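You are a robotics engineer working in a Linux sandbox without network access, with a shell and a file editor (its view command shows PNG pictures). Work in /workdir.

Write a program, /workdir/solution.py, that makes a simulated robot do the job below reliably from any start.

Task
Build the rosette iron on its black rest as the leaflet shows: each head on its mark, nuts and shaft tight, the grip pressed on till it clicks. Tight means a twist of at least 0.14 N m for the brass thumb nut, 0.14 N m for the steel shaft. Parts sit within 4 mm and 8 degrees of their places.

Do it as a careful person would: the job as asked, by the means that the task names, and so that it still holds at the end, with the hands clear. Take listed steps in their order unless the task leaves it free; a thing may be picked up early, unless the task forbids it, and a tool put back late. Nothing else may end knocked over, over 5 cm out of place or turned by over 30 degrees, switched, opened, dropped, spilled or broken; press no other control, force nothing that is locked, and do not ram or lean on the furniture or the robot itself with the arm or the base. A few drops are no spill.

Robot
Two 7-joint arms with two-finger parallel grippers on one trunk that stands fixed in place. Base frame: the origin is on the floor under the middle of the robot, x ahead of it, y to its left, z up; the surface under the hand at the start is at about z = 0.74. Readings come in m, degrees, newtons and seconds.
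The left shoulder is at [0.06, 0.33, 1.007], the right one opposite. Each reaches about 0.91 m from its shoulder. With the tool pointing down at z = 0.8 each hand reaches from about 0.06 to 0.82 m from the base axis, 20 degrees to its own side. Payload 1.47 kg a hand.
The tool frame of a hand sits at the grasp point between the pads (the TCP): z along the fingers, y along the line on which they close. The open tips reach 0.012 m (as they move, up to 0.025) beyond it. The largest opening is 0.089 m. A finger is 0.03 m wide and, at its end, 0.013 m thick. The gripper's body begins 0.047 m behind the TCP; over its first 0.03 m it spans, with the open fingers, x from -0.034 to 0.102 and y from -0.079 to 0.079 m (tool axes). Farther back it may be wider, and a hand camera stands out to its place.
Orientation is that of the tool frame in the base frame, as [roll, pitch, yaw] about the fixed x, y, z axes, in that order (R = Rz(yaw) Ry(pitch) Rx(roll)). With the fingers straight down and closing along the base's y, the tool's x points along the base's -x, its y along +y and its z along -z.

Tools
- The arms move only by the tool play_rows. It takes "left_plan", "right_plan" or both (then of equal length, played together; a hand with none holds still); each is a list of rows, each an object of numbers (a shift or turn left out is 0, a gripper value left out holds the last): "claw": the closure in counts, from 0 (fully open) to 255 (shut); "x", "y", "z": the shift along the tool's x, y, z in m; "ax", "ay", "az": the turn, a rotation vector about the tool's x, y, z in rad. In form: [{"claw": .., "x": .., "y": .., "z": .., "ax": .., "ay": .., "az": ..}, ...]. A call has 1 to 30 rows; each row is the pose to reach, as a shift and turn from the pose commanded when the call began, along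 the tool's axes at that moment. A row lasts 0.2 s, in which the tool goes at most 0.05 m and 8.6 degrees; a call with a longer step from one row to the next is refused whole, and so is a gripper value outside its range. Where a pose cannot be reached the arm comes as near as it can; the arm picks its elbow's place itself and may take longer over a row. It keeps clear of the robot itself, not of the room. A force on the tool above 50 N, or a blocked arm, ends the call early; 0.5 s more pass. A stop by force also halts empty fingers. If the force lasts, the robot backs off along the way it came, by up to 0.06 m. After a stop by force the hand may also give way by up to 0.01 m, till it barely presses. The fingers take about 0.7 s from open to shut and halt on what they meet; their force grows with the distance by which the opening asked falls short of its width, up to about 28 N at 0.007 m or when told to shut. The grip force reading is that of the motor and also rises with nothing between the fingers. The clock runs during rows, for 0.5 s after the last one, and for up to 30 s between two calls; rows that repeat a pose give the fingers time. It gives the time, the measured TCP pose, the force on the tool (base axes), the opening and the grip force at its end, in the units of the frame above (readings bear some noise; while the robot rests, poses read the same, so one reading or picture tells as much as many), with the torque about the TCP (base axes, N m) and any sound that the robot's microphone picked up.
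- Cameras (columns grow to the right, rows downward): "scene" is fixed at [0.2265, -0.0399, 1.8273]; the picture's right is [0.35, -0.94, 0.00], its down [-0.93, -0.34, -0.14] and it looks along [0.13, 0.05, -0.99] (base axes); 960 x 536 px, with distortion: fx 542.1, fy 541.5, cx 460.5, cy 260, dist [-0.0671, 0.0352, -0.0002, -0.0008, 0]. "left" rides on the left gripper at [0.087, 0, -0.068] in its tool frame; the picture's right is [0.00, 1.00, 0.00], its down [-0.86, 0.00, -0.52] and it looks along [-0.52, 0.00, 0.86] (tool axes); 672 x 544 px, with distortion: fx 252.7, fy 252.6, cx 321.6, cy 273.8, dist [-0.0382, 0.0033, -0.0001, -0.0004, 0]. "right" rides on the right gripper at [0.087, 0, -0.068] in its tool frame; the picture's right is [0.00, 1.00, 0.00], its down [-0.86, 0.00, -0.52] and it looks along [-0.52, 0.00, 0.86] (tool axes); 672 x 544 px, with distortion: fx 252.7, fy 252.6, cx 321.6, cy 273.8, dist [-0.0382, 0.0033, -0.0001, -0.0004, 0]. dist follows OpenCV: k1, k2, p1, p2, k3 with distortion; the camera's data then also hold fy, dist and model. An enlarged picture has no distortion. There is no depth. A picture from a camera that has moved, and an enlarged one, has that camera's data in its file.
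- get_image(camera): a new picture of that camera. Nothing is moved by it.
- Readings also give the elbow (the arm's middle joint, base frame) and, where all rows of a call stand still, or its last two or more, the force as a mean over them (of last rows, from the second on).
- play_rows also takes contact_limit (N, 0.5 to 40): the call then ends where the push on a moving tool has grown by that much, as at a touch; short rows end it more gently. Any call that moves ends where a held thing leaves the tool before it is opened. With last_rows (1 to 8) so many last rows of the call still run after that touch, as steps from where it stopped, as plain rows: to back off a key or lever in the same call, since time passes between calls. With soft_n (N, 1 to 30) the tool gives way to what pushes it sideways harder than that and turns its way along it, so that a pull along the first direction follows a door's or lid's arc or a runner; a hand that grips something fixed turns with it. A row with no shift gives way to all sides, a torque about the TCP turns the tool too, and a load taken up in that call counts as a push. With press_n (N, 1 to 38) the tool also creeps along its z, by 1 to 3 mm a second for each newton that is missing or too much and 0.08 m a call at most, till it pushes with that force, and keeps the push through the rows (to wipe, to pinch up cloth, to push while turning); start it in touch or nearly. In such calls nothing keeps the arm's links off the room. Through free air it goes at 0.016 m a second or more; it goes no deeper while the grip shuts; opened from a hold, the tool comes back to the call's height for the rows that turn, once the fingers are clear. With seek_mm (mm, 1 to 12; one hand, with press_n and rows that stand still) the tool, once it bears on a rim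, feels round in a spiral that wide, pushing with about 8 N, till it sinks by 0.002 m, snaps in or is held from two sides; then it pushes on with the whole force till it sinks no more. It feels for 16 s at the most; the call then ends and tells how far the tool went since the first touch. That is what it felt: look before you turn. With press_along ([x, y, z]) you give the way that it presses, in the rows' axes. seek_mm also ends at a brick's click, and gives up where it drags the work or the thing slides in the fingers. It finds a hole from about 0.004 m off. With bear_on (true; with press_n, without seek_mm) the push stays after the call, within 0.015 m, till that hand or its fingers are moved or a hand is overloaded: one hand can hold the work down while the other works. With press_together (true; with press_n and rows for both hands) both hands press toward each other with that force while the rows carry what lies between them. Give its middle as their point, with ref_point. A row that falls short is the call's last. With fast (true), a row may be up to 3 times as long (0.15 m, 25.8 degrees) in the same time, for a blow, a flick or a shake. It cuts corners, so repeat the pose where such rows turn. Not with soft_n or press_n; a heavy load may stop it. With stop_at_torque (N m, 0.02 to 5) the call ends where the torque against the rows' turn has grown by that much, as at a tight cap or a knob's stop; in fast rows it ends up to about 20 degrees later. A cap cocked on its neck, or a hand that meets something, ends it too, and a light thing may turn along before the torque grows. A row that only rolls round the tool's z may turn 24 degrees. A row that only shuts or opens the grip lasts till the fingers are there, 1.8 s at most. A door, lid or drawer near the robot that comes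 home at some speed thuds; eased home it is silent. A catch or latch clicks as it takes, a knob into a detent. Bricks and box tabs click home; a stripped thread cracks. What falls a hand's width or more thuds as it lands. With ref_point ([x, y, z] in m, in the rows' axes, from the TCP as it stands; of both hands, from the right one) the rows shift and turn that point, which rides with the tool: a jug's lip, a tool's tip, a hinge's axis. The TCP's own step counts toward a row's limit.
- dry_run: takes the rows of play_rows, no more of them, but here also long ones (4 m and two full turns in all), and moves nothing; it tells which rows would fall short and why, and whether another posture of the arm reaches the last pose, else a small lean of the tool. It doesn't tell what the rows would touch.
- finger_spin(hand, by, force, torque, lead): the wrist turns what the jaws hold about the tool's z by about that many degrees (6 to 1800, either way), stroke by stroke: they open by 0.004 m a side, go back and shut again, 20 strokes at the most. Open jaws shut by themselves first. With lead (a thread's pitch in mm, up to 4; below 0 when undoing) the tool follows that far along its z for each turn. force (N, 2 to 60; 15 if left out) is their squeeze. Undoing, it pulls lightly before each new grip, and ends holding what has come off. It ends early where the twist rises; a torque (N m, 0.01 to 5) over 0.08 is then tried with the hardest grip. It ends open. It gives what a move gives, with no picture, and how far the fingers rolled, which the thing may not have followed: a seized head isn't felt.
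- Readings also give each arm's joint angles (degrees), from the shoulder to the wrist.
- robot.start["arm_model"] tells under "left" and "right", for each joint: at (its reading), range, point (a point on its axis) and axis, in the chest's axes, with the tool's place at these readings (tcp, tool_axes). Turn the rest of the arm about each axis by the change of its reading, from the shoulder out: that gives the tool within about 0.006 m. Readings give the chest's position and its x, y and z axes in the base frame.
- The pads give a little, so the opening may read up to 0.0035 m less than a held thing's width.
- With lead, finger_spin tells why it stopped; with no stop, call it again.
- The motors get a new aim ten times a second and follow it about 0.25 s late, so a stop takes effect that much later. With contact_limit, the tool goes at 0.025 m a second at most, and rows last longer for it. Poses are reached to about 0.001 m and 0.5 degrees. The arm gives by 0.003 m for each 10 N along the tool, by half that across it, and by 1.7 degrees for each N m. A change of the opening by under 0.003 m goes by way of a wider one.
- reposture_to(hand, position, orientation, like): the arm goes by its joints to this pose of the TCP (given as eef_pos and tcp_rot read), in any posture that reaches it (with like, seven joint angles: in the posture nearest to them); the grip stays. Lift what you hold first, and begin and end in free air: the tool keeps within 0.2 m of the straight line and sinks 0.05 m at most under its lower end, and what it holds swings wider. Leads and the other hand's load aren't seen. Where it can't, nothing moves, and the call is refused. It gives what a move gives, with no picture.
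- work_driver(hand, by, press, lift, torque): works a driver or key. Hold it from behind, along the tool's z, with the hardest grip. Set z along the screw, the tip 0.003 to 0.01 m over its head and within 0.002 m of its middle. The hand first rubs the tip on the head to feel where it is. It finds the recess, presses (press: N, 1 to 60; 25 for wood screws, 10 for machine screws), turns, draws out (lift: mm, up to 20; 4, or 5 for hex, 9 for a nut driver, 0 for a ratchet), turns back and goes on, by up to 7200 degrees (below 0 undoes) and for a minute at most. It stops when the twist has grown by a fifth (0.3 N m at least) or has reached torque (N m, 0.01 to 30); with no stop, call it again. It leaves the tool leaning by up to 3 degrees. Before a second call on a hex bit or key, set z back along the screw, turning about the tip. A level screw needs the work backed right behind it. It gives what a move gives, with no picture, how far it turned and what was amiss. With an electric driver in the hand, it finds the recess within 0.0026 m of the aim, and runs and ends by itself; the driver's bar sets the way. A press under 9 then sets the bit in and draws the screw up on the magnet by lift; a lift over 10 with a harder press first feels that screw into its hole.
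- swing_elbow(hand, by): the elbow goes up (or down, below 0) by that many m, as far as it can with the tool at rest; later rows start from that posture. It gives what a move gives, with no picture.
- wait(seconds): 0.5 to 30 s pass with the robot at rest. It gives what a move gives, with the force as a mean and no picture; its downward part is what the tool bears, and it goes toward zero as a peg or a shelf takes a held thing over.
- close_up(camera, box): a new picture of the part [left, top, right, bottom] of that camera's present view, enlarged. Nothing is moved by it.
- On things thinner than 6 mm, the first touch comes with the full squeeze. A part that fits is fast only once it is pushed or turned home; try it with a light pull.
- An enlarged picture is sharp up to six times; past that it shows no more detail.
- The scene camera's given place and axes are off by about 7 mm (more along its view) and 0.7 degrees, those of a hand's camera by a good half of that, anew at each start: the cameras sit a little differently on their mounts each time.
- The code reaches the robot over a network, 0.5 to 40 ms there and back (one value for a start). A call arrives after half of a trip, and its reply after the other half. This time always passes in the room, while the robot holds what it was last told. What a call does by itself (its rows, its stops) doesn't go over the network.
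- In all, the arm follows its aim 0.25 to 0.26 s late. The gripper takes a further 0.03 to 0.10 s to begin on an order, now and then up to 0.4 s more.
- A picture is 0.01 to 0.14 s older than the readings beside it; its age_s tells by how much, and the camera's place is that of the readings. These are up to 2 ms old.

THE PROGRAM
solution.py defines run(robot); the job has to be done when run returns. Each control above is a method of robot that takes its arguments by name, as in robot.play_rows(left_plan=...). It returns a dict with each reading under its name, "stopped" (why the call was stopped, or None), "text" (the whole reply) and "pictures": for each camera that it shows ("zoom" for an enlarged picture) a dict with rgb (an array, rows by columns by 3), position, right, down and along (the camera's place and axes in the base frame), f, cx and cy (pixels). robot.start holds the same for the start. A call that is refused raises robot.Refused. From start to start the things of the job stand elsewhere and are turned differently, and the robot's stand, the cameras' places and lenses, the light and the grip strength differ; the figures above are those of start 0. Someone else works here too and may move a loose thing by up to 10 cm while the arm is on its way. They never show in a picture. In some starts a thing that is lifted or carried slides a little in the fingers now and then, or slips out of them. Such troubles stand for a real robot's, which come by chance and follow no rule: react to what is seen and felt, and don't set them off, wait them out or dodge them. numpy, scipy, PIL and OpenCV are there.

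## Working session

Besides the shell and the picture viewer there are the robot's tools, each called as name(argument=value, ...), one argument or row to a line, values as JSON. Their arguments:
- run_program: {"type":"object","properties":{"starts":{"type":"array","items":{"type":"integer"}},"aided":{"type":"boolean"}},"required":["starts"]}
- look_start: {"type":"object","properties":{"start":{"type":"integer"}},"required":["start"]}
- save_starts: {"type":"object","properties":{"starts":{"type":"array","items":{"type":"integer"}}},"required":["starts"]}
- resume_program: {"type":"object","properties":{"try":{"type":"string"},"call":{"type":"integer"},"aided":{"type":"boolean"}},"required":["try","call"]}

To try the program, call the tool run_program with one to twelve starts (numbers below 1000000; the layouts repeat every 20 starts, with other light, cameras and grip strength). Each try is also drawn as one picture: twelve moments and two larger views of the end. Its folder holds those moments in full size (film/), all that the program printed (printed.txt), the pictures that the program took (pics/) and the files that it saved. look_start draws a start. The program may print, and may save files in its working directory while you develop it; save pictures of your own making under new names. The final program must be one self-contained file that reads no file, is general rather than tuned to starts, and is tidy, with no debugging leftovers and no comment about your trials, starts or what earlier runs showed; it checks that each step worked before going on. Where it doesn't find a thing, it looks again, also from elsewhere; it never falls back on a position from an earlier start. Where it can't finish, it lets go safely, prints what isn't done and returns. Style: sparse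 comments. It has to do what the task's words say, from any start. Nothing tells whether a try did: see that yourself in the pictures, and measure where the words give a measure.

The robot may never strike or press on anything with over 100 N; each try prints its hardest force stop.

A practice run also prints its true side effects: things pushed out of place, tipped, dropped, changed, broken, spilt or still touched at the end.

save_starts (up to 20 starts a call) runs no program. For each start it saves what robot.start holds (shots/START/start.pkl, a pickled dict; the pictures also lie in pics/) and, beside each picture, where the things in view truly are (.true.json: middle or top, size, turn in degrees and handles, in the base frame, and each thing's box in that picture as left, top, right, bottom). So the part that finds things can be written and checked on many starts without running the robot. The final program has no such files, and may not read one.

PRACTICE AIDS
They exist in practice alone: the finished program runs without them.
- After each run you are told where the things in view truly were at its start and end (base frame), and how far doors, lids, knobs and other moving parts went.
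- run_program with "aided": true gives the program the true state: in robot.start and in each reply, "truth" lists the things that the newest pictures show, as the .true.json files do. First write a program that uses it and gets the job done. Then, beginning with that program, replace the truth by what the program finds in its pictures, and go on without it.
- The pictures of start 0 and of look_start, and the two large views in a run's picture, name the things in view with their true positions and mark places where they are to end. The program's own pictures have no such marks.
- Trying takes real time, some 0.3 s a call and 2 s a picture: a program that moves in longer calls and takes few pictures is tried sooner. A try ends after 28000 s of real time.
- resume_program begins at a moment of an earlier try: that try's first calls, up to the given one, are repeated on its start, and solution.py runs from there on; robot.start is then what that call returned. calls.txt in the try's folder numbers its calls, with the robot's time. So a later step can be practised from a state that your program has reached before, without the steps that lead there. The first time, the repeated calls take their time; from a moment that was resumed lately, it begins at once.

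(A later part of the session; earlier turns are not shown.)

```bash
cd /workdir; cat src/e_bench.py src/f_cell.py
```

```text
# ---------------------------------------------------------------- what stands on the bench

class Thing:
    def __init__(self, kind, pose, score=1.0):
        self.kind, self.pose, self.score, self.shape = kind, pose, score, SHAPES[kind]
        self.failures, self.hemmed_in = [], False

    @property
    def middle(self):
        return self.pose.out([0, 0, self.shape.height / 2])

    @property
    def lowest(self):
        return self.pose.out(self.shape.cloud)[:, 2].min()

    @property
    def opening(self):
        part = PARTS[self.kind]
        return (part.width + 7 if self.hemmed_in else part.opening) * MM

    def bounds(self, margin):
        cloud = self.pose.out(self.shape.cloud[::7])
        return np.vstack([cloud + margin * way for way in np.vstack([np.eye(3)[:2], -np.eye(3)[:2]])])

    def covers(self, place, margin):
        return distances(self.pose.out(self.shape.cloud[::3]), [place]).min() < margin


def hand_hull(gap, shut):
    """Points on the underside of the closing fingers, the body, camera and wrist, in the tool's axes."""
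    tip, inner, outer = finger_tip(shut) / MM, shut / 2 / MM, gap / 2 / MM
    boxes = [(-15, 15, inner, outer + 9, tip), (-15, 15, inner, outer + 16, tip - 14),
             (-20, 20, inner, outer + 28, tip - 36), (-20, 20, inner, min(outer + 42, 82), tip - 48),
             (-38, 40, 0, 82, -45), (40, 114, 0, 30, -50)]
    points = [np.c_[circle(r)[::2], np.full(37, z)] for r, z in ((70, -130), (110, -200), (110, -260))]
    for x0, x1, y0, y1, z in boxes:
        x, y = np.meshgrid(*(np.linspace(a, b, int((b - a) / 4) + 2) for a, b in ((x0, x1), (y0, y1))))
        points += [np.c_[x.ravel(), side * y.ravel(), np.full(x.size, z)] for side in (-1, 1)]
    return np.vstack(points) * MM


CLASH = 330
BODY = np.array([point for point in hand_hull(0.02, 0.02) if point[2] < -0.04])


class Bench:
    def __init__(self, rest):
        self.rest = rest
        self.low, self.high = rest.p[:2] + [-0.24, -0.55], rest.p[:2] + [0.42, 0.55]
        self.grid = Grid(self.low - 0.15, self.high + 0.15, 2 * MM)
        self.ground = {name: np.zeros(self.grid.shape, np.uint8) for name in ('wood', 'green', 'blue', 'paper')}
        self.fixed = np.full(self.grid.shape, BENCH, np.float32)
        self.loose, self.built = [], {}
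        self.shunned, self.doubted, self.overturned, self.bad_grasps = [], [], [], []

    def doubt(self, thing):
        self.loose.remove(thing)
        self.doubted.append(thing)

    def lacks(self, kind):
        return sum(thing.kind == kind for thing in self.loose + list(self.built.values())) < PARTS[kind].count

    def note_ground(self, search):
        cells = search.grid.cell(self.grid.points(0)).astype(np.float32)
        for name, mask in self.ground.items():
            seen = search.paper if name == 'paper' else (search.tone(name, 0) > 0.5) & search.open
            mask |= cv2.remap(seen.astype(np.uint8), cells[..., 0], cells[..., 1], cv2.INTER_NEAREST)
        green, blue = tidy(self.ground['green'], 5, 9), tidy(self.ground['blue'], 3, 25)
        raised = 5.5 * green + 33.0 * self.peg(green) + 9.0 * blue + 66.0 * cv2.erode(blue, disc(13))
        self.fixed = (BENCH + np.maximum(raised * MM, self.leaflet())).astype(np.float32)

    def peg(self, green):
        """Where the peg stands, near the far left corner of the drying board."""
        for _, area, outline in blobs(green, self.grid):
            if area > 48000:
                corners = cv2.boxPoints(cv2.minAreaRect(np.float32(outline)))
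                k = corners.sum(1).argmax()
                place = corners[k] + 0.04 * unit(corners[[k - 1, k - 3]] - corners[k]).sum(0)
                return np.linalg.norm(self.grid.points(0)[..., :2] - place, axis=2) < 4.5 * MM
        return 0

    def leaflet(self):
        """Heights of the leaflet, which leans back from a straight foot behind the rest."""
        places = self.grid.points(0)[..., :2]
        paper = (self.ground['paper'] > 0) & (places[..., 0] > self.rest.p[0] + 0.1)
        paper &= np.abs(places[..., 1] - self.rest.p[1]) < 0.42
        rows = np.nonzero(paper.any(1))[0]
        if len(rows) < 40:
            return 0
        front = self.grid.place(np.c_[paper[rows].argmax(1), rows])
        best = (0, None, None)
        for angle in np.arange(-30, 30.1, 0.5):
            depth = front @ polar(1, angle * DEG)
            near = np.abs(depth[::5, None] - depth) < 3 * MM
            inliers = near[near.sum(1).argmax()]
            best = max(best, (inliers.sum(), angle, front[inliers]), key=lambda b: b[0])
        back, along = polar(1, best[1] * DEG), polar(1, (best[1] + 90) * DEG)
        depth, span = places @ back - np.median(best[2] @ back) + 6 * MM, best[2] @ along
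        within = (places @ along > span.min() - 8 * MM) & (places @ along < span.max() + 8 * MM)
        return np.clip(2.1 * depth, 0, 0.27) * within

    def on_rest(self, place, margin=0.0):
        return np.abs((place[..., :2] - self.rest.p[:2]) @ self.rest.R[:2, :2]).max(-1) < 0.08 + margin

    def level(self, place):
        """About where the surface is."""
        return BENCH + (12 if self.on_rest(place) else 4) * MM

    def lay(self, kind, pose):
        thing = Thing(kind, pose)
        return pose.raised(self.level(thing.middle) - thing.lowest)

    def heights(self, without=None):
        heights = self.fixed.copy()
        corners = self.rest.out(np.array([[1, 1, 0], [1, -1, 0], [-1, -1, 0], [-1, 1, 0]]) * 0.08)
        cv2.fillConvexPoly(heights, np.int32(np.round(self.grid.cell(corners))), BENCH + 13 * MM)
        for thing in self.loose + list(self.built.values()):
            if thing is not without:
                cloud = thing.pose.out(thing.shape.cloud)
                cells = np.clip(np.round(self.grid.cell(cloud)).astype(int), 0, np.array(self.grid.shape[::-1]) - 1)
                np.maximum.at(heights, (cells[:, 1], cells[:, 0]), cloud[:, 2])
        return heights

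    def crowding(self, hull, without=None):
        """A cost of tool poses: 0 with room all round, over CLASH where the hand would hit something."""
        heights = self.heights(without)
        heights[self.grid.points(0)[..., 1] > self.high[1] - 0.02] = 2
        close = without is not None and without.hemmed_in
        grown = np.dstack([cv2.dilate(heights, disc(cells)) for cells in ((1, 3, 5, 9) if close else (3, 5, 9, 15))])
        hull = hull - np.outer(hull[:, 2] > 0.015, [0, 0, MM * close])
        margin = np.where(hull[:, 2] > 0.015, MM, 4 * MM)

        def cost(tool):
            points = tool.out(hull)
            hits = np.count_nonzero(self.grid.read(grown, points) > (points[:, 2] - margin)[:, None], axis=0)
            return ((hits > 0) + 0.002 * np.minimum(hits, 200)) @ [CLASH, 30, 10, 4]
        return cost

    def headroom(self, poses, load):
        """The TCP height for going along these poses."""
        heights = np.maximum(self.heights(), BENCH + 0.092)
        wide, narrow = (cv2.dilate(heights, np.ones((cells, cells))) for cells in (71, 25))
        needed = []
        for tool in poses:
            body = tool.out(BODY)
            drop = 0.015 + max(0.025, tool.p[2] - Thing(load.kind, tool * load.pose).lowest) if load else 0.025
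            needed.append(self.grid.read(wide, tool.p) + drop)
            needed.append((self.grid.read(narrow, body) - body[:, 2]).max() + tool.p[2])
        return max(needed) + 0.015

    def skim(self, poses, load):
        """These poses at the least heights that carry a load clear, so that it never has far to fall."""
        width = PARTS[load.kind].width * MM
        hull = np.vstack([hand_hull(width, width), load.pose.out(load.shape.cloud[::3])])
        heights = cv2.dilate(np.maximum(self.heights(), BENCH + (0.06 if load.kind == 'shaft' else 0.02)), disc(27))
        clouds = [tool.out(hull) - tool.p[2] * UP for tool in poses]
        needed = np.array([(self.grid.read(heights, cloud) - cloud[:, 2]).max() + 0.012 for cloud in clouds])
        needed[[0, -1]] = np.maximum(needed[[0, -1]], [poses[0].p[2], poses[-1].p[2]])
        places = [tool.p for tool in poses]
        return [tool.raised(z - tool.p[2]) for tool, z in zip(poses, (needed - distances(places, places)).max(1))]

    def room(self, taken):
        return cv2.distanceTransform(1 - taken.astype(np.uint8), cv2.DIST_L2, 3) * self.grid.step

    def elbow_room(self, thing):
        """How far each place is from whatever would stop this thing, and from the bench's edge."""
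        ground = tidy(self.ground['wood'] | self.ground['green'] | self.on_rest(self.grid.points(0)), 3, 41)
        return self.room((self.heights(thing) > max(thing.lowest, self.level(thing.middle)) + 4 * MM) | (ground == 0))

    def free_spots(self, near, radius, allowed):
        """The nearest level, empty places for a thing of this radius."""
        places = self.grid.points(BENCH)
        room, open_air = (self.room(self.heights() > BENCH + height) for height in (7 * MM, 35 * MM))
        cost = np.linalg.norm(places[..., :2] - near[:2], axis=2)
        cost += 3 * np.maximum(radius + 0.05 - room, 0) + 1.5 * np.maximum(0.17 - open_air, 0)
        wood, green = tidy(self.ground['wood'], 3, 5), tidy(self.ground['green'], 5, 3)
        size = disc(2 * (radius + 0.015) / self.grid.step)
        level = cv2.erode(wood & (1 - green), size) | cv2.erode(green, size)
        inside = ((places[..., :2] > self.low + [0.18, 0.08]) & (places[..., :2] < self.high - 0.08)).all(2)
        cost = np.where((level > 0) & (room > radius + 0.015) & inside, cost + 0.15 * green, np.inf)
        places[..., 2] += 8 * MM * green
        spots = np.zeros((0, 3))
        for k in np.argsort(cost, axis=None)[:np.isfinite(cost).sum():5]:
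            place = places.reshape(-1, 3)[k]
            if distances(np.vstack([spots, *self.shunned[-4:]]), [place]).min(initial=1) > 0.06 and allowed(place):
                spots = np.vstack([spots, place])
                if len(spots) == 16:
                    break
        return spots


# ---------------------------------------------------------------- looking round

# how many, least match; in mm: height of the pinch, reach of the tips beyond it, opening before, width;
# tilts in degrees: up to which it drops onto its foot, at which it lies, from which it overturns, others after a fall
Part = namedtuple('Part', 'count least pinch depth opening width stands lies overturns falls')
PARTS = {'cross': Part(1, 0.35, 11, 4.7, 40, 20, 60, 150, 181, (15,)),
         **{kind: Part(1, 0.38, 32, 12, 36, 12, 33, 112, 181, (15,)) for kind in HEADS},
         'guard': Part(1, 0.36, 5, 3.3, 76, 56, 76, 90, 92, (20, 180, 160)),
         'grip': Part(1, 0.29, 58, 18, 48, 27, 5, 87, 181, (70, 105)),
         'shaft': Part(1, 0.32, 47, 9.3, 36, 13, 7, 95, 181, (78, 110)),
         'nut': Part(4, 0.26, 6, 4, 36, 21, 55, 90, 102, (25, 45, 135, 155, 180))}

# where along its axis a fallen part catches the eye, and how far from there it is sought, in mm
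ANCHORS = {**dict.fromkeys(HEADS, ([7], 22)), 'cross': ([15], 54), 'guard': ([5], 14), 'grip': ([42], 14),
           'shaft': (range(14, 90, 14), 8)}


class Cell:
    """The two arms, and what they have seen of the bench."""

    def __init__(self, robot):
        self.robot = robot
        self.arms = [Arm(robot, hand) for hand in ('left', 'right')]
        self.bench = None

    def set_up(self):
        for arm in self.arms:
            arm.reposture(pointing_down([0.44, arm.pose.p[1] + 0.08 * arm.side, 1.04], 90 * arm.side))
        self.bench = Bench(self.spot_rest())
        for arm, away in zip(self.arms, (0.34, -0.48)):
            arm.home = pointing_down([0.42, self.bench.rest.p[1] + away, 1.04], 0)
            arm.wall = self.bench.high[1] - 5 * MM
        for arm in self.arms[::-1]:
            self.take_turn(arm)
            self.set_camera(arm)
            for place in self.beat(arm):
                self.take_stock(self.look_over(arm, place, 0.35, -80 * arm.side))
        self.bench.rest = self.arms[0].rest

    def spot_rest(self):
        for shift in (0, -0.06, 0.12):
            for arm in self.arms:
                arm.move(Pose(arm.aim.p + [shift, 0, 0], arm.aim.R))
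                rest = find_rest(arm.look(arm.aim.out(lattice(np.eye(3), 300, 300, 0, step=0.3) + [-0.1, 0, 0.3])))
                if rest is not None:
                    return rest
        raise Trouble('the rest was not found')

    def set_camera(self, arm):
        rest, views = self.bench.rest, []
        yaw = arm.bearing(rest.p)
        corners = rest.out(lattice(np.eye(3), 80, 80, 0, step=0.08))
        for swing, lean, ahead, aside, height in ((-80, 0, 0, 0, 0.13), (-40, 0, 0, 0.1, 0.2), (0, 0, -0.07, 0, 0.26),
                                                  (0, 22, -0.03, 0, 0.17), (40, 0, 0, -0.1, 0.2), (80, 0, 0, 0, 0.13)):
            tool = pointing_down(rest.p + height * UP, yaw - swing * arm.side, lean)
            tool = Pose(tool.out([ahead, -aside * arm.side, 0]), tool.R)
            while arm.spare_reach(tool) < 0.02:
                tool.p -= 0.01 * unit((tool.p - arm.shoulder) * [1, 1, 0])
            self.travel(arm, tool, gap=0.088)
            views.append(arm.look(corners))
        arm.mount, arm.rest, _ = calibrate(views)

    def beat(self, arm, shift=0.0):
        """Places from over which an arm sees its side of the bench."""
        return [self.bench.rest.p + [dx - 0.04 + shift, (dy + shift) * arm.side, 0]
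                for dx, dy in ((0, 0.09), (0.2, 0.09), (0.2, 0.33), (0, 0.33))]

    def other(self, arm):
        return self.arms[arm is self.arms[0]]

    def park(self, arm):
        if not arm.parked:
            self.travel(arm, arm.home)

    def take_turn(self, arm):
        self.park(self.other(arm))

    def leeway(self, arm, points):
        """How far these points keep to the arm's side of the other hand's home."""
        return (arm.side * (np.atleast_2d(points)[:, 1] - self.other(arm).home.p[1])).min()

    def free_arm(self, arm):
        """Gives an arm that could not go on more room, and brings it home by whatever way is open."""
        other = self.other(arm)
        if other.parked:
            with suppress(Trouble):
                other.move(Pose(other.home.p + [-0.04, 0.03 * other.side, 0.12], other.home.R))
        for way in (UP, -arm.aim.R[:, 2], unit(arm.home.p - arm.aim.p), UP):
            if arm.aim.p[2] < BENCH + 0.26:
                arm.touch(Pose(arm.aim.p + 0.08 * way, arm.aim.R), 6, 4 * MM)
                arm.take_aim_from_readings()
        try:
            self.park(arm)
        except Trouble:
            if arm.aim.p[2] < self.bench.headroom([arm.aim], arm.load) + 0.04:
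                raise
            arm.reposture(arm.home)
        arm.balked = other.balked = False

    def lifted(self, arm, pose, z):
        pose = pose.raised(max(z - pose.p[2], 0))
        for _ in range(12):
            if arm.spare_reach(pose) < 0.008:
                pose.p -= 0.004 * unit((pose.p - arm.shoulder) * [1, 1, 0])
        return pose

    def travel(self, arm, goal, gap=None, beyond=()):
        """Up, across and down; by the joints where the elbow would not follow, there or to the poses beyond."""
        poses = [arm.aim, *arm.path([goal])]
        z = self.bench.headroom(poses, arm.load)
        way = [self.lifted(arm, pose, z) for pose in (arm.aim, goal) if pose.p[2] < z - MM] + [goal]
        if arm.load and not any(self.bench.lacks(kind) for kind in set(PARTS) - {'nut', 'guard', arm.load.kind}):
            way = [self.lifted(arm, pose, 0) for pose in self.bench.skim(poses, arm.load)] + [goal]
        if not arm.follows(arm.path([*way, *beyond])):
            if arm.aim.p[2] < z + 0.04:
                arm.move(self.lifted(arm, arm.aim, z + 0.045), settle=0)
            arm.reposture(self.lifted(arm, goal, z + 0.045))
            way = [goal]
        arm.move(*way, gap=gap)

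    def choose(self, arm, options, hull, without=None, make=lambda tool: tool):
        """The best of (cost, tool pose, or what make turns into one) that is in reach and has room."""
        crowding, best = self.bench.crowding(hull, without), (CLASH, None)
        for cost, option in sorted(options, key=lambda option: option[0]):
            if cost >= best[0]:
                break
            tool = make(option)
            if (tool is not None and abs(arm.twist(tool)) < 155 and arm.spare_reach(tool) > 0.008
                    and self.leeway(arm, tool.out([[0, 0, 0], [0, 0, -0.3]])) > 0.2):
                cost += abs(arm.twist(tool)) / 100 + abs(arm.twist(tool) - arm.twist(arm.aim)) / 80 + crowding(tool)
                if cost < best[0] and arm.posture(tool) is not None:
                    best = cost, tool
        if best[1] is None:
            raise NoRoom(f'the {arm.hand} hand has no room or reach there')
        return best[1]

    def look_over(self, arm, place, distance, yaw):
        """A wide picture from above, with the hand near this yaw."""
        back = Pose(np.array([0.17 * distance, 0, -distance]) - arm.camera.p)
        options = []
        for swing, lean, share in product(range(-180, 180, 20), (0, 12, 24, -12), (0, 0.25, 0.5)):
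            tool = pointing_down(place + share * (arm.home.p - place) * [1, 1, 0], yaw + swing, lean) * back
            cramped = max(0.3 - distances([tool.p], [arm.shoulder])[0, 0], 0)
            options.append((abs(swing) / 20 + abs(lean) / 3 + 100 * share + 80 * cramped, tool))
        self.travel(arm, self.choose(arm, options, hand_hull(0.089, 0.02)))
        field = lattice(np.diag([0.8, 1, 1]), 100, 100, 0, step=0.1) * distance / 0.21
        return arm.look((arm.aim * back.inverse()).out(field))

    def take_stock(self, view, lost=None):
        """Brings the list of loose parts up to date with a picture; gives the odd places if lost stays lost."""
        bench = self.bench
        search = Search(view, bench)
        bench.note_ground(search)
        for thing in [t for t in bench.loose if view.sees(t.bounds(4 * MM)).all()]:
            spread = (2, 2, 0.01, 0.01, 0.01, 3) if thing.pose.tilt < 30 else (3, 3, 3, 4, 4, 4)
            thing.pose = fit([view], thing.shape, thing.pose, spread)[0]
            thing.score = search.belief(thing)
            if thing.score < 1:
                bench.loose.remove(thing)
        for kind in PARTS:
            if kind == 'nut':
                search.hide('brass', [t for t in bench.loose if t.kind == 'grip'] + list(bench.built.values()))
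            if sum(thing.kind == kind for thing in bench.built.values()) < PARTS[kind].count:
                self.seek_standing(search, kind, False)
        if lost is None or not bench.lacks(lost):
            return []
        search.ground |= search.on_rest
        self.seek_standing(search, lost, True)
        return self.seek_fallen(search, lost) if bench.lacks(lost) and lost != 'nut' else []

    def seek_standing(self, search, kind, on_rest):
        view, tries = search.view, PARTS[kind].count + 1 + 2 * (kind in Search.DISCS or on_rest)
        reach = {'nut': 4, 'shaft': 11}.get(kind, 7)
        for guess in search.guesses(kind, 12):
            place = view.on_plane(view.project(guess.p), self.bench.level(guess.p))
            rivals = self.rivals(Thing(kind, guess))
            if any(rival.kind == kind for rival in rivals):
                tries -= 1
            elif tries > 0 and self.bench.on_rest(place) == on_rest and not any(rival.score > 1.25 for rival in rivals):
                tries -= 1
                starts = scan([view], SHAPES[kind], [Pose(place, guess.R)], lattice(np.eye(3), reach, reach, 0), 2)
                spread = (6, 6, 0.5, 0.01, 0.01, 6) if kind == 'nut' else (6, 6, 3, 5, 5, 6)
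                self.admit(search, Thing(kind, best_fit([view], SHAPES[kind], starts, spread, keep=1)[0]))

    def seek_fallen(self, search, kind):
        view, bench, part, shape = search.view, self.bench, PARTS[kind], SHAPES[kind]
        known = bench.loose + list(bench.built.values())
        spots = search.patches(Search.DISCS[kind][0], known, 3) if kind in Search.DISCS else search.tangles(known, 4)
        anchors, reach = ANCHORS[kind]
        attitudes = shape.attitudes((0, part.lies, *part.falls), 12 if kind in HEADS else 8)
        found = []
        for place in spots:
            poses = [bench.lay(kind, Pose([*place, 0], R) * Pose(-z * MM * UP)) for R, z in product(attitudes, anchors)]
            poses = [pose for pose in poses if not (shape.period and view.edge_on(pose))]
            starts = scan([view], shape, poses, lattice(np.eye(3), reach, reach, 0, step=2 * MM), 8, 1.0)
            thing = Thing(kind, best_fit([view], shape, starts, (6, 6, 3, 8, 8, 8))[0])
            if not (shape.period and view.edge_on(thing.pose)) and not self.rivals(thing):
                found.append(thing)
        if found:
            self.admit(search, max(found, key=search.belief))
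        return spots if bench.lacks(kind) else []

    def rivals(self, thing):
        return [other for other in self.bench.loose if other.covers(thing.middle, 4 * MM)]

    def admit(self, search, thing):
        thing.score, rivals = search.belief(thing), self.rivals(thing)
        doubts = sum(other.kind == thing.kind and other.covers(thing.middle, 0.01) for other in self.bench.doubted)
        needed = max([1 + 0.3 * doubts] + [rival.score for rival in rivals])
        if thing.score > needed and search.view.sees(thing.bounds(0)).mean() > 0.9:
            self.bench.loose = [other for other in self.bench.loose if other not in rivals] + [thing]

    def look_for(self, arm, kind, places, yaw=None):
        """Looks over these places, and over whatever is odd there, till a part of this kind turns up."""
        yaw = split_turn(arm.aim.R)[0] if yaw is None else yaw
        known, seen = sum(thing.kind == kind for thing in self.bench.loose), np.zeros((0, 2))
        queue = [(np.array([*place[:2], BENCH]), 0.34) for place in places]
        while queue and self.bench.lacks(kind) and sum(thing.kind == kind for thing in self.bench.loose) <= known:
            place, distance = queue.pop(0)
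            if distances(seen, [place]).min(initial=1) > (0.1 if distance > 0.3 else 0.03):
                seen = np.vstack([seen, place[:2]])
                with suppress(NoRoom):
                    odd = self.take_stock(self.look_over(arm, place, distance, yaw), kind)
                    queue += [(np.r_[spot, BENCH], 0.24) for spot in odd[:2] if distance > 0.3]

    def candidates(self, kind):
        """The loose parts of this kind; it looks again if it knows of none."""
        for (shift, yaw), arm in product(((0.0, 80), (-0.05, -40), (0.07, 0)), self.arms[::1 if kind in HEADS else -1]):
            if not any(thing.kind == kind for thing in self.bench.loose):
                self.take_turn(arm)
                self.look_for(arm, kind, self.beat(arm, shift), yaw * arm.side)
        found = [thing for thing in self.bench.loose if thing.kind == kind]
        if not found:
            self.bench.doubted.clear()
            raise Lost(f'the {kind} was not found')
        return found
```

```bash
cd /workdir; cat src/g_hands.py
```

```text
# ---------------------------------------------------------------- handling parts

BACK_OFF = Pose([0, 0, -0.08])


def grasp(kind, yaw, lean=0):
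    """The tool's pose in the frame of the part that it is to hold."""
    part = PARTS[kind]
    return pointing_down(UP * part.pinch * MM, yaw, lean) * Pose(UP * (part.depth * MM - finger_tip(part.width * MM)))


def levelled(pose):
    """The nearest pose that is upright or upside down."""
    way = UP * np.sign(pose.R[2, 2])
    return Pose(pose.p, turn(np.cross(pose.R[:, 2], way)) @ pose.R)


def askew(hold):
    return 180 - hold.tilt


def releases(kind, hold):
    """(cost, tool pose) of letting a part go over the origin at each lean: upright, or else as it lies best."""
    part, shape = PARTS[kind], SHAPES[kind]
    hull, cloud = hand_hull(part.width * MM + 0.012, part.width * MM), hold.out(shape.cloud[::3])
    margin = np.where(hull[:, 2] > 0.015, 1.5 * MM, 6 * MM)
    square = np.arctan2(hold.R[0, 2], -hold.R[2, 2]) / DEG
    options = []
    for lean in wrap(square + np.arange(0, 360, 4)):
        if abs(lean) < 72:
            tool = pointing_down([0, 0, 0], 0, lean)
            foot, held = (cloud @ tool.R[2]).min(), tool * hold
            drop, tilt = max(foot - (hull @ tool.R[2] - margin).min(), 0), held.tilt
            if tilt < part.stands:
                cost = tilt / 3
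            elif tilt < part.overturns:
                cost = 75 + max(tilt - part.lies, (part.lies - tilt) * shape.height / 0.05) / 2
            else:
                cost = 160 + (180 - tilt) / 4
            tool.p -= [*held.out([0, 0, shape.height / 2])[:2], foot - drop]
            options.append((cost + (drop / MM) ** 2 / 8 * (1 + 4 * (part.stands < 10)) + lean ** 2 / 500, tool))
    return options


@cache
def righting(kind, lean):
    """The cost of the best release after a grasp at this lean."""
    return min(cost for cost, _ in releases(kind, grasp(kind, 0, lean).inverse()))


class Handler(Cell):
    def fetch(self, kind, seat):
        """Takes a part of this kind so that it can be brought to the seat; stands it up or nearer first."""
        for _ in range(7):
            arm, thing = min(product(self.arms, self.candidates(kind)), key=lambda pair: self.effort(*pair, seat))
            self.take_turn(arm)
            self.examine(arm, thing, seat)
            try:
                self.pick(arm, thing, seat)
            except NoRoom:
                self.make_room(arm, thing, seat)
                continue
            if askew(arm.load.pose) < 28 and self.spare(arm, seat.p) > 0:
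                with suppress(NoRoom):
                    self.placing(arm, seat)
                    return arm
            self.bench.shunned.append(thing.middle)
            self.set_down(arm, seat)
        raise Trouble(f'the {kind} could not be taken upright')

    def spare(self, arm, place):
        """The arm's reach to spare over a place, less a safe distance from the other hand."""
        reach = arm.spare_reach(pointing_down([*place[:2], place[2] + 0.12], 0))
        return min(reach - 0.015, self.leeway(arm, place) - 0.27)

    def effort(self, arm, thing, seat):
        here, there = self.spare(arm, thing.pose.p), self.spare(arm, seat.p)
        return (2 * (here < 0) - 20 * min(here, 0) + (there < 0) - 3 * min(here, there, 0.08) + 0.1 * arm.parked
                + thing.pose.tilt / 100 + 1.5 * thing.failures.count(arm.hand) - 0.5 * min(thing.score, 1.5)
                - 5 * self.bench.on_rest(thing.middle) * (len(thing.failures) < 2))

    def plan_grasp(self, arm, thing, seat, slack=0.0):
        """The grasp with room for the fingers that is most nearly square; in a tight place, a narrow one."""
        kind, part, pose = thing.kind, PARTS[thing.kind], thing.pose.raised(slack)
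        hull = hand_hull(thing.opening, part.width * MM)
        tips = hull[hull[:, 2] > 0.015]
        zs = np.arange(part.pinch - 12, part.pinch + 12, 0.5) * MM
        band = np.outer(zs[np.interp(zs, *thing.shape.profile.T, left=0, right=0) > (part.width / 2 - 0.4) * MM], UP)
        floor, reach = thing.lowest + slack + MM, finger_tip(part.width * MM) - (1.5 if thing.hemmed_in else 2.5) * MM
        tips_crowding = self.bench.crowding(tips, thing)

        def make(option):
            square, offset = option
            hand = Pose(square.out(offset), square.R)
            tool, (x, _, z) = pose * hand, hand.into(band).T
            covered = np.count_nonzero((np.abs(x) < 14 * MM) & (z < reach))
            if covered > 6 and tool.out(tips)[:, 2].min() > floor and tips_crowding(tool) < CLASH:
                cloud = hand.into(thing.shape.cloud)
                if not any(inside_hand(cloud, gap).any() for gap in ((part.width + 3) * MM, thing.opening)):
                    return tool if arm.spare_reach(self.short_of(tool, thing)) > 0.008 else None
            return None

        try:
            return self.choose(arm, self.grasps(arm, thing, seat), hull, thing, make)
        except NoRoom:
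            if thing.hemmed_in:
                raise
        thing.hemmed_in = True
        return self.plan_grasp(arm, thing, seat, slack)

    def grasps(self, arm, thing, seat):
        """(cost, (grasp, offset from it)) of the ways to take a part as it lies."""
        kind, pose = thing.kind, thing.pose
        yaws = np.arange(0, 360, 90 if kind == 'cross' else 15)
        if kind != 'cross' and abs(pose.tilt - 90) < 74:
            uphill = np.arctan2(pose.R[2, 1], pose.R[2, 0]) / DEG
            yaws = uphill + (yaws if kind == 'nut' and abs(pose.tilt - 90) > 50 else np.array([0, 180]))
        tried = [tool.R[:, 1] for tool in self.bench.bad_grasps if thing.covers(tool.p, 0.02)]
        offsets = list(product((0, -4, 4, -7, 7, -10, 10, -12, 12), (0, 0.2, 0.4, 0.6, 0.8)))
        for yaw, lean in product(yaws, range(-180, 180, 6)):
            square = grasp(kind, yaw, lean)
            tool = pose * square
            if tool.tilt > 117:
                cost = righting(kind, lean) + min(abs(lean), 30) / 3 + 8 * (lean != 0) + (180 - tool.tilt) ** 2 / 300
                cost += 40 * (abs(tool.R[2, 1]) + sum((tool.R[:, 1] @ way) ** 2 for way in tried))
                if thing.shape.period == 360 and pose.tilt < 30:
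                    cost += 40 * (abs(arm.twist(seat * grasp(kind, yaw))) > 140)
                dear = 1.8 if tool.tilt > 160 else 0.8
                for shift, lift in offsets:
                    offset = shift * MM, 0, -lift * PARTS[kind].depth * MM
                    yield cost + dear * abs(shift) + 12 * lift, (square, offset)

    def short_of(self, tool, thing):
        """The pose from which the fingers go in."""
        top = max(thing.pose.out(thing.shape.cloud)[:, 2].max() + 0.01, BENCH + 0.05)
        lowest = tool.out([[-0.015, 0, 0.025], [0.015, 0, 0.025], [0.114, 0, -0.05]])[:, 2].min()
        return tool * Pose([0, 0, (top - lowest) / tool.R[2, 2]])

    def examine(self, arm, thing, seat):
        """Measures a loose part in a picture from above and one from where the fingers would go in."""
        part, yaw = PARTS[thing.kind], split_turn(arm.aim.R)[0]
        thing.failures.append(arm.hand)
        with suppress(NoRoom):
            yaw = split_turn(self.plan_grasp(arm, thing, seat, 0.005).R)[0]
        wide = self.look_over(arm, thing.middle, 0.27, yaw)
        self.take_stock(wide)
        if thing in self.bench.loose:
            try:
                above = self.short_of(self.plan_grasp(arm, thing, seat, 0.005), thing)
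                self.travel(arm, above, gap=thing.opening)
            except NoRoom:
                self.look_over(arm, thing.middle, 0.22, yaw + 120)
            pose, score = self.measure([wide, arm.look(thing.bounds(0.012))], thing)
            if score > (0.65 if self.bench.on_rest(thing.middle, 0.02) else 0.85) * part.least:
                floor = POCKETS if thing.kind == 'nut' and self.bench.on_rest(pose.p) else BENCH
                thing.pose = pose.raised(max(floor - Thing(thing.kind, pose).lowest, 0))
                return
            self.bench.doubt(thing)
        self.look_for(arm, thing.kind, [thing.middle])
        raise Trouble(f'the {thing.kind} is not where it was')

    def measure(self, views, thing):
        """Fits a loose part to two views; a nut or the guard may lie any way up."""
        kind, shape = thing.kind, thing.shape
        shifts = lattice(np.eye(3), 7.5, 7.5, 7.5, step=1.5 * MM)
        if self.bench.on_rest(thing.middle):
            sight = unit(views[0].eye.p - thing.middle)
            shifts = np.vstack([shifts + far * sight for far in np.arange(0, 0.07, 0.012)])
        guesses = [[thing.pose]]
        if kind in ('nut', 'guard'):
            tilts = (PARTS[kind].lies, *PARTS[kind].falls) if kind == 'nut' else ()
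            groups = [[R] for R in shape.attitudes((0, 180), 360)]
            groups += [shape.attitudes([tilt], 20) for tilt in tilts if tilt < 180]
            guesses += [[Pose(thing.middle, R) * Pose(-UP * shape.height / 2) for R in group] for group in groups]
        elif thing.pose.tilt > 30:
            hinge = unit(np.cross(UP, thing.pose.R[:, 2]))
            lying = turn(hinge * (PARTS[kind].lies - thing.pose.tilt) * DEG) @ thing.pose.R
            guesses.append([Pose(thing.middle, lying) * Pose(-UP * shape.height / 2)])
        found = []
        for poses in guesses:
            starts = poses[:1] + scan(views, shape, poses, shifts, 2 if len(poses) == 1 else 4, 0.7)
            pose, score = best_fit(views, shape, starts, (4, 4, 4, 8, 8, 8), keep=2)
            slant = 90 - abs(pose.tilt - 90)
            if slant >= (10 if kind == 'nut' else 2):
                found.append((pose, score))
            if slant < 10:
                found.append(fit(views, shape, levelled(pose), (2, 2, 2, 0.01, 0.01, 3), blurs=(0.7, 0.5, 0.35, 0.22)))
        expected = 180 * any(thing.covers(place, 0.01) for place in self.bench.overturned)
        bias = 0.04 if kind == 'nut' else 0.015
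        return max(found, key=lambda pair: pair[1] + bias * (abs(pair[0].tilt - expected) < 1))

    def pick(self, arm, thing, seat):
        part = PARTS[thing.kind]
        tool = self.plan_grasp(arm, thing, seat)
        above = self.short_of(tool, thing)
        if not self.go_near(arm, above, thing.opening):
            if fit([arm.look(thing.bounds(0.012))], thing.shape, thing.pose, (1, 1, 1, 2, 2, 2))[1] < 0.6 * part.least:
                raise Trouble(f'the {thing.kind} has moved')
        if arm.touch(tool, 4, 4 * MM):
            if np.linalg.norm(arm.pose.p - tool.p) > 2 * MM:
                self.bench.bad_grasps.append(tool)
                arm.move(above, step=0.02)
                raise Trouble(f'the fingers met something beside the {thing.kind}')
            arm.move(arm.aim.raised(1.5 * MM), settle=0)
        arm.grip()
        if abs(arm.gap - part.width * MM) > 3.5 * MM:
            self.bench.bad_grasps.append(tool)
            arm.grip(thing.opening)
            arm.move(above, step=0.02)
            self.bench.doubt(thing)
            self.look_for(arm, thing.kind, [thing.middle])
            raise Trouble(f'the fingers missed the {thing.kind}')
        hold = arm.pose.inverse() * thing.pose
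        pinch = hold.out(UP * part.pinch * MM)
        R = turn(np.cross(hold.R[:, 2], unit(hold.R[:, 2] * [1, 0, 1]))) @ hold.R
        self.bench.loose = [other for other in self.bench.loose
                            if other is not thing and (other.kind != thing.kind or part.count > 1)]
        arm.load = Thing(thing.kind, Pose([pinch[0], arm.jaws[1], pinch[2]], R) * Pose(-UP * part.pinch * MM))
        arm.source = thing.middle

    def make_room(self, arm, thing, seat):
        """Pushes a part out of a tight place, or else takes its nearest neighbour away."""
        neighbours = [other for other in self.bench.loose if other is not thing and other.covers(thing.middle, 0.1)]
        if len(thing.failures) % 4 or not neighbours:
            with suppress(NoRoom):
                return self.push(arm, thing, *self.plan_push(arm, thing))
        if not neighbours:
            raise NoRoom(f'the {arm.hand} hand cannot get at the {thing.kind}')
        other = min(neighbours, key=lambda other: np.hypot(*(other.middle - thing.middle)[:2]) - other.shape.height / 2)
        self.examine(arm, other, seat)
        self.pick(arm, other, seat)
        self.bench.shunned += [other.middle, thing.middle]
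        self.set_down(arm, seat)

    def plan_push(self, arm, thing, length=0.045):
        """Where the shut fingers start, just behind the part or else on top of it, and where they end."""
        hull, cloud = hand_hull(0, 0), thing.pose.out(thing.shape.cloud[::3])
        room, crowding = self.bench.elbow_room(thing), self.bench.crowding(hull, thing)
        top, options, ends = cloud[:, 2].max() - thing.lowest + 2 * MM, [], {}
        rises = [rise for rise in (2 * MM, 7 * MM, 15 * MM) if rise < top - 6 * MM] + [top] * (thing.kind == 'nut')
        for heading in range(0, 360, 15):
            way = np.r_[polar(1, heading * DEG), 0]
            free = [self.bench.grid.read(room, cloud + share * length * way) for share in (0.2, 0.5, 1, 1.3)]
            rubbing = np.mean(np.array(free) == 0)
            if rubbing > 0.04:
                continue
            for swing, lean, rise in product(range(0, 360, 45), (0, 20, 40), rises):
                tool = pointing_down([0, 0, 0], heading + swing, lean)
                hand = tool.out(hull)
                foot = hand[hand[:, 2] < hand[:, 2].min() + 3 * MM]
                tool.p += (thing.middle - foot.mean(0)) * [1, 1, 0] + UP * (thing.lowest + rise - hand[:, 2].min())
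                if rise < top:
                    low = tool.out(hull[hand[:, 2] < hand[:, 2].min() + top - rise])
                    tool.p -= way * ((low @ way).max() - (cloud @ way).min() + 3 * MM)
                else:
                    tool.p += way * max(np.ptp(foot @ way) / 2 - 4 * MM, 0)
                cost = 2000 * (max(0.05 - np.min(free[2:]), 0) + rubbing) + rise / MM + lean / 4 + 6 * (swing % 90 > 0)
                options.append((cost, (tool, way * (length + 3 * MM), rise == top)))

        def make(option):
            tool, shift, on_top = option
            ends[tool] = Pose(tool.p + shift, tool.R), on_top
            passing = [tool.raised(0.02), Pose(tool.p + shift / 2, tool.R), ends[tool][0]]
            return tool if all(crowding(pose) < CLASH and arm.spare_reach(pose) > 0.01 for pose in passing) else None
        start = self.choose(arm, options, hull, thing, make)
        return start, *ends[start]

    def push(self, arm, thing, start, end, on_top):
        self.travel(arm, start.raised(0.06), gap=0.0)
        felt = arm.touch(start.raised(-0.012 * on_top), 3, 4 * MM)
        if felt == on_top or abs(arm.pose.p[2] - start.p[2]) < 2 * MM:
            arm.move(arm.aim.raised(-MM if on_top else MM), settle=0)
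            arm.touch(Pose([*end.p[:2], arm.aim.p[2]], end.R), 10, 4 * MM)
        back = 3 * MM * (UP if on_top else unit(start.p - end.p))
        arm.move(Pose(arm.aim.p + back, end.R), Pose(arm.aim.p + back + 0.06 * UP, end.R), step=0.02)
        self.bench.loose.remove(thing)
        self.look_for(arm, thing.kind, [thing.middle + end.p - start.p])
        for other in self.bench.loose:
            if other.kind == thing.kind and other.covers(thing.middle, 0.06):
                other.failures = thing.failures

    def go_near(self, arm, tool, gap=None):
        """Straight to a pose if it is close by, else by way of free air; tells whether it was close."""
        near = distances([tool.p], [arm.aim.p])[0, 0] < 0.015 and angle_between(tool, arm.aim) < 20
        if near:
            arm.move(tool, gap=gap)
        else:
            self.travel(arm, tool, gap)
        return near

    def placing(self, arm, seat):
        """The seat, turned by the part's symmetry to suit the wrist."""
        hold, width = arm.load.pose, PARTS[arm.load.kind].width * MM
        clear = seat.raised(4 * MM)
        options = [(0, clear.spun(yaw) * hold.inverse()) for yaw in range(0, 360, arm.load.shape.period or 15)]
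        return (self.choose(arm, options, hand_hull(width + 0.012, width)) * hold).raised(-4 * MM)

    def present(self, arm, seat, height, around):
        """Brings the load over its seat and takes a picture of both."""
        self.go_near(arm, (seat * arm.load.pose.inverse()).raised(height))
        held = Thing(arm.load.kind, arm.pose * arm.load.pose)
        view = arm.look(np.vstack([held.bounds(8 * MM), held.bounds(0) - 0.025 * UP, around]))
        self.check_hold(arm, view)
        return view

    def check_hold(self, arm, view):
        """Finds how the load lies in the fingers; it may have slid and swung about the pads."""
        load, part, axes = arm.load, PARTS[arm.load.kind], view.tool.R
        taken = view.tool * load.pose
        pose, score = fit([view], load.shape, taken, (0.8, 0.5, 0.4, 0.5, 0.7, 2), axes)
        sunk, sunk_score = fit([view], load.shape, taken, (0.6, 0.5, 4, 0.5, 0.7, 2), levelled(view.tool).R)
        if sunk.p[2] < taken.p[2] - 1.5 * MM and sunk_score > 0.94 * score:
            pose, score = sunk, sunk_score
        pinch = Pose(load.pose.out(UP * part.pinch * MM))
        swung = [view.tool * pinch * Pose([0, 0, 0], turn([0, pitch * DEG, 0])) * pinch.inverse() * load.pose
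                 for pitch in range(-24, 25, 4)]
        slide = min(load.shape.height / MM / 2, 18)
        shifts = lattice(axes, 5 + slide * abs(axes[2, 0]), 0, slide + 3) - slide * MM * UP
        starts = scan([view], load.shape, swung, shifts, 5)
        slid, slid_score = best_fit([view], load.shape, starts, (3, 0.5, 3, 0.5, 4, 2), axes)
        if slid_score > 1.15 * score + 0.02:
            pose, score = slid, slid_score
        load.score = score / part.least
        if load.score < 0.6:
            raise Trouble(f'the {load.kind} does not lie in the fingers as it was taken')
        load.pose = view.tool.inverse() * pose
        if askew(load.pose) < 10:
            arm.jaws[1] += 0.5 * (load.pose.out(UP * part.pinch * MM)[1] - arm.jaws[1])

    def insert(self, arm, seat, joint, nudges):
        """Lowers the load onto its mate; gives the height over the seat that it got to."""
        hold = arm.load.pose
        for nudge in nudges:
            tool = Pose(seat.p + [*nudge, 0], seat.R) * hold.inverse()
            arm.move(tool.raised(max(arm.aim.p[2] - tool.p[2], joint.entry + 3 * MM)))
            for limit in (3, 4, 5):
                arm.touch(tool.raised(joint.low - 2 * MM), limit, 2 * MM)
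                height = (arm.pose * hold).p[2] - seat.p[2]
                if height < joint.high or arm.reading('wrist_force')[2] > 2 and height > joint.entry - 2.5 * MM:
                    break
            if height < joint.high:
                break
            arm.move(tool.raised(max(height, joint.entry) + 3 * MM), step=0.02, settle=0)
        return height

    def release(self, arm):
        """Lets go and rises clear of the part."""
        thing, arm.load = Thing(arm.load.kind, arm.pose * arm.load.pose), None
        arm.grip(PARTS[thing.kind].width * MM + 0.012)
        self.withdraw(arm, thing)
        return thing

    def withdraw(self, arm, thing):
        away = self.short_of(arm.aim, thing) * Pose([0, 0, -0.012])
        if arm.aim.into(away.p)[2] < 0:
            arm.move(self.lifted(arm, away, 0), step=0.025)

    def plan_set_down(self, arm, seat):
        """The tool's pose for letting the load go at a free place; if not upright, where it can be taken aslant."""
        load, part = arm.load, PARTS[arm.load.kind]
        takers = [other for other in self.arms if self.spare(other, seat.p) > 0]
        hull = hand_hull(part.width * MM + 0.012, part.width * MM)
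        crowding = self.bench.crowding(hull)

        def allowed(place):
            far = distances([place], [arm.shoulder])[0, 0] > 0.36
            return far and self.spare(arm, place) > 0.01 and any(self.spare(other, place) > 0.01 for other in takers)

        def make(option):
            spot, swing, tool = option
            tool = upright(spot, arm.bearing(spot) + swing) * tool
            held = tool * load.pose
            again = pointing_down(spot + 0.042 * UP, np.arctan2(held.R[1, 2], held.R[0, 2]) / DEG, -30)
            if held.tilt > part.stands and (abs(arm.twist(again)) > 125 or arm.spare_reach(again) < 0.045
                                            or crowding(again) > CLASH or arm.posture(again) is None):
                return None
            away = tool * BACK_OFF
            if arm.spare_reach(away) < 0.005 or tool.tilt < 150 and arm.posture(away) is None:
                return None
            return tool

        spots = self.bench.free_spots(arm.aim.p, max(load.shape.reach, load.shape.height / 3), allowed)
        options = [(cost + k / 2, (spot, swing, tool)) for (cost, tool), (k, spot), swing
                   in product(releases(load.kind, load.pose), enumerate(spots), range(-150, 151, 30))]
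        return self.choose(arm, options, hull, make=make)

    def set_down(self, arm, seat):
        load = arm.load
        for _ in range(3):
            tool, hold = self.plan_set_down(arm, seat), load.pose
            self.travel(arm, tool.raised(0.05), beyond=[tool, tool * BACK_OFF])
            with suppress(Trouble):
                self.check_hold(arm, arm.look(Thing(load.kind, arm.pose * hold).bounds(0.02)))
            if angle_between(load.pose, hold) < 3:
                break
        arm.touch(tool.raised(-0.008), 3, 2 * MM)
        if load.score > 0.6 and Thing(load.kind, arm.pose * load.pose).lowest > self.bench.level(tool.p) + 0.012:
            self.bench.shunned.append(tool.p)
            load.score = 0
            arm.move(tool.raised(0.05), step=0.02)
            raise Trouble(f'something is in the way of the {load.kind}')
        thing = self.release(arm)
        self.bench.overturned = [thing.middle] * bool(thing.pose.tilt > PARTS[thing.kind].overturns)
        if thing.pose.tilt < 5:
            self.bench.loose.append(Thing(thing.kind, levelled(thing.pose)))
        else:
            self.look_for(arm, thing.kind, [thing.middle])
```

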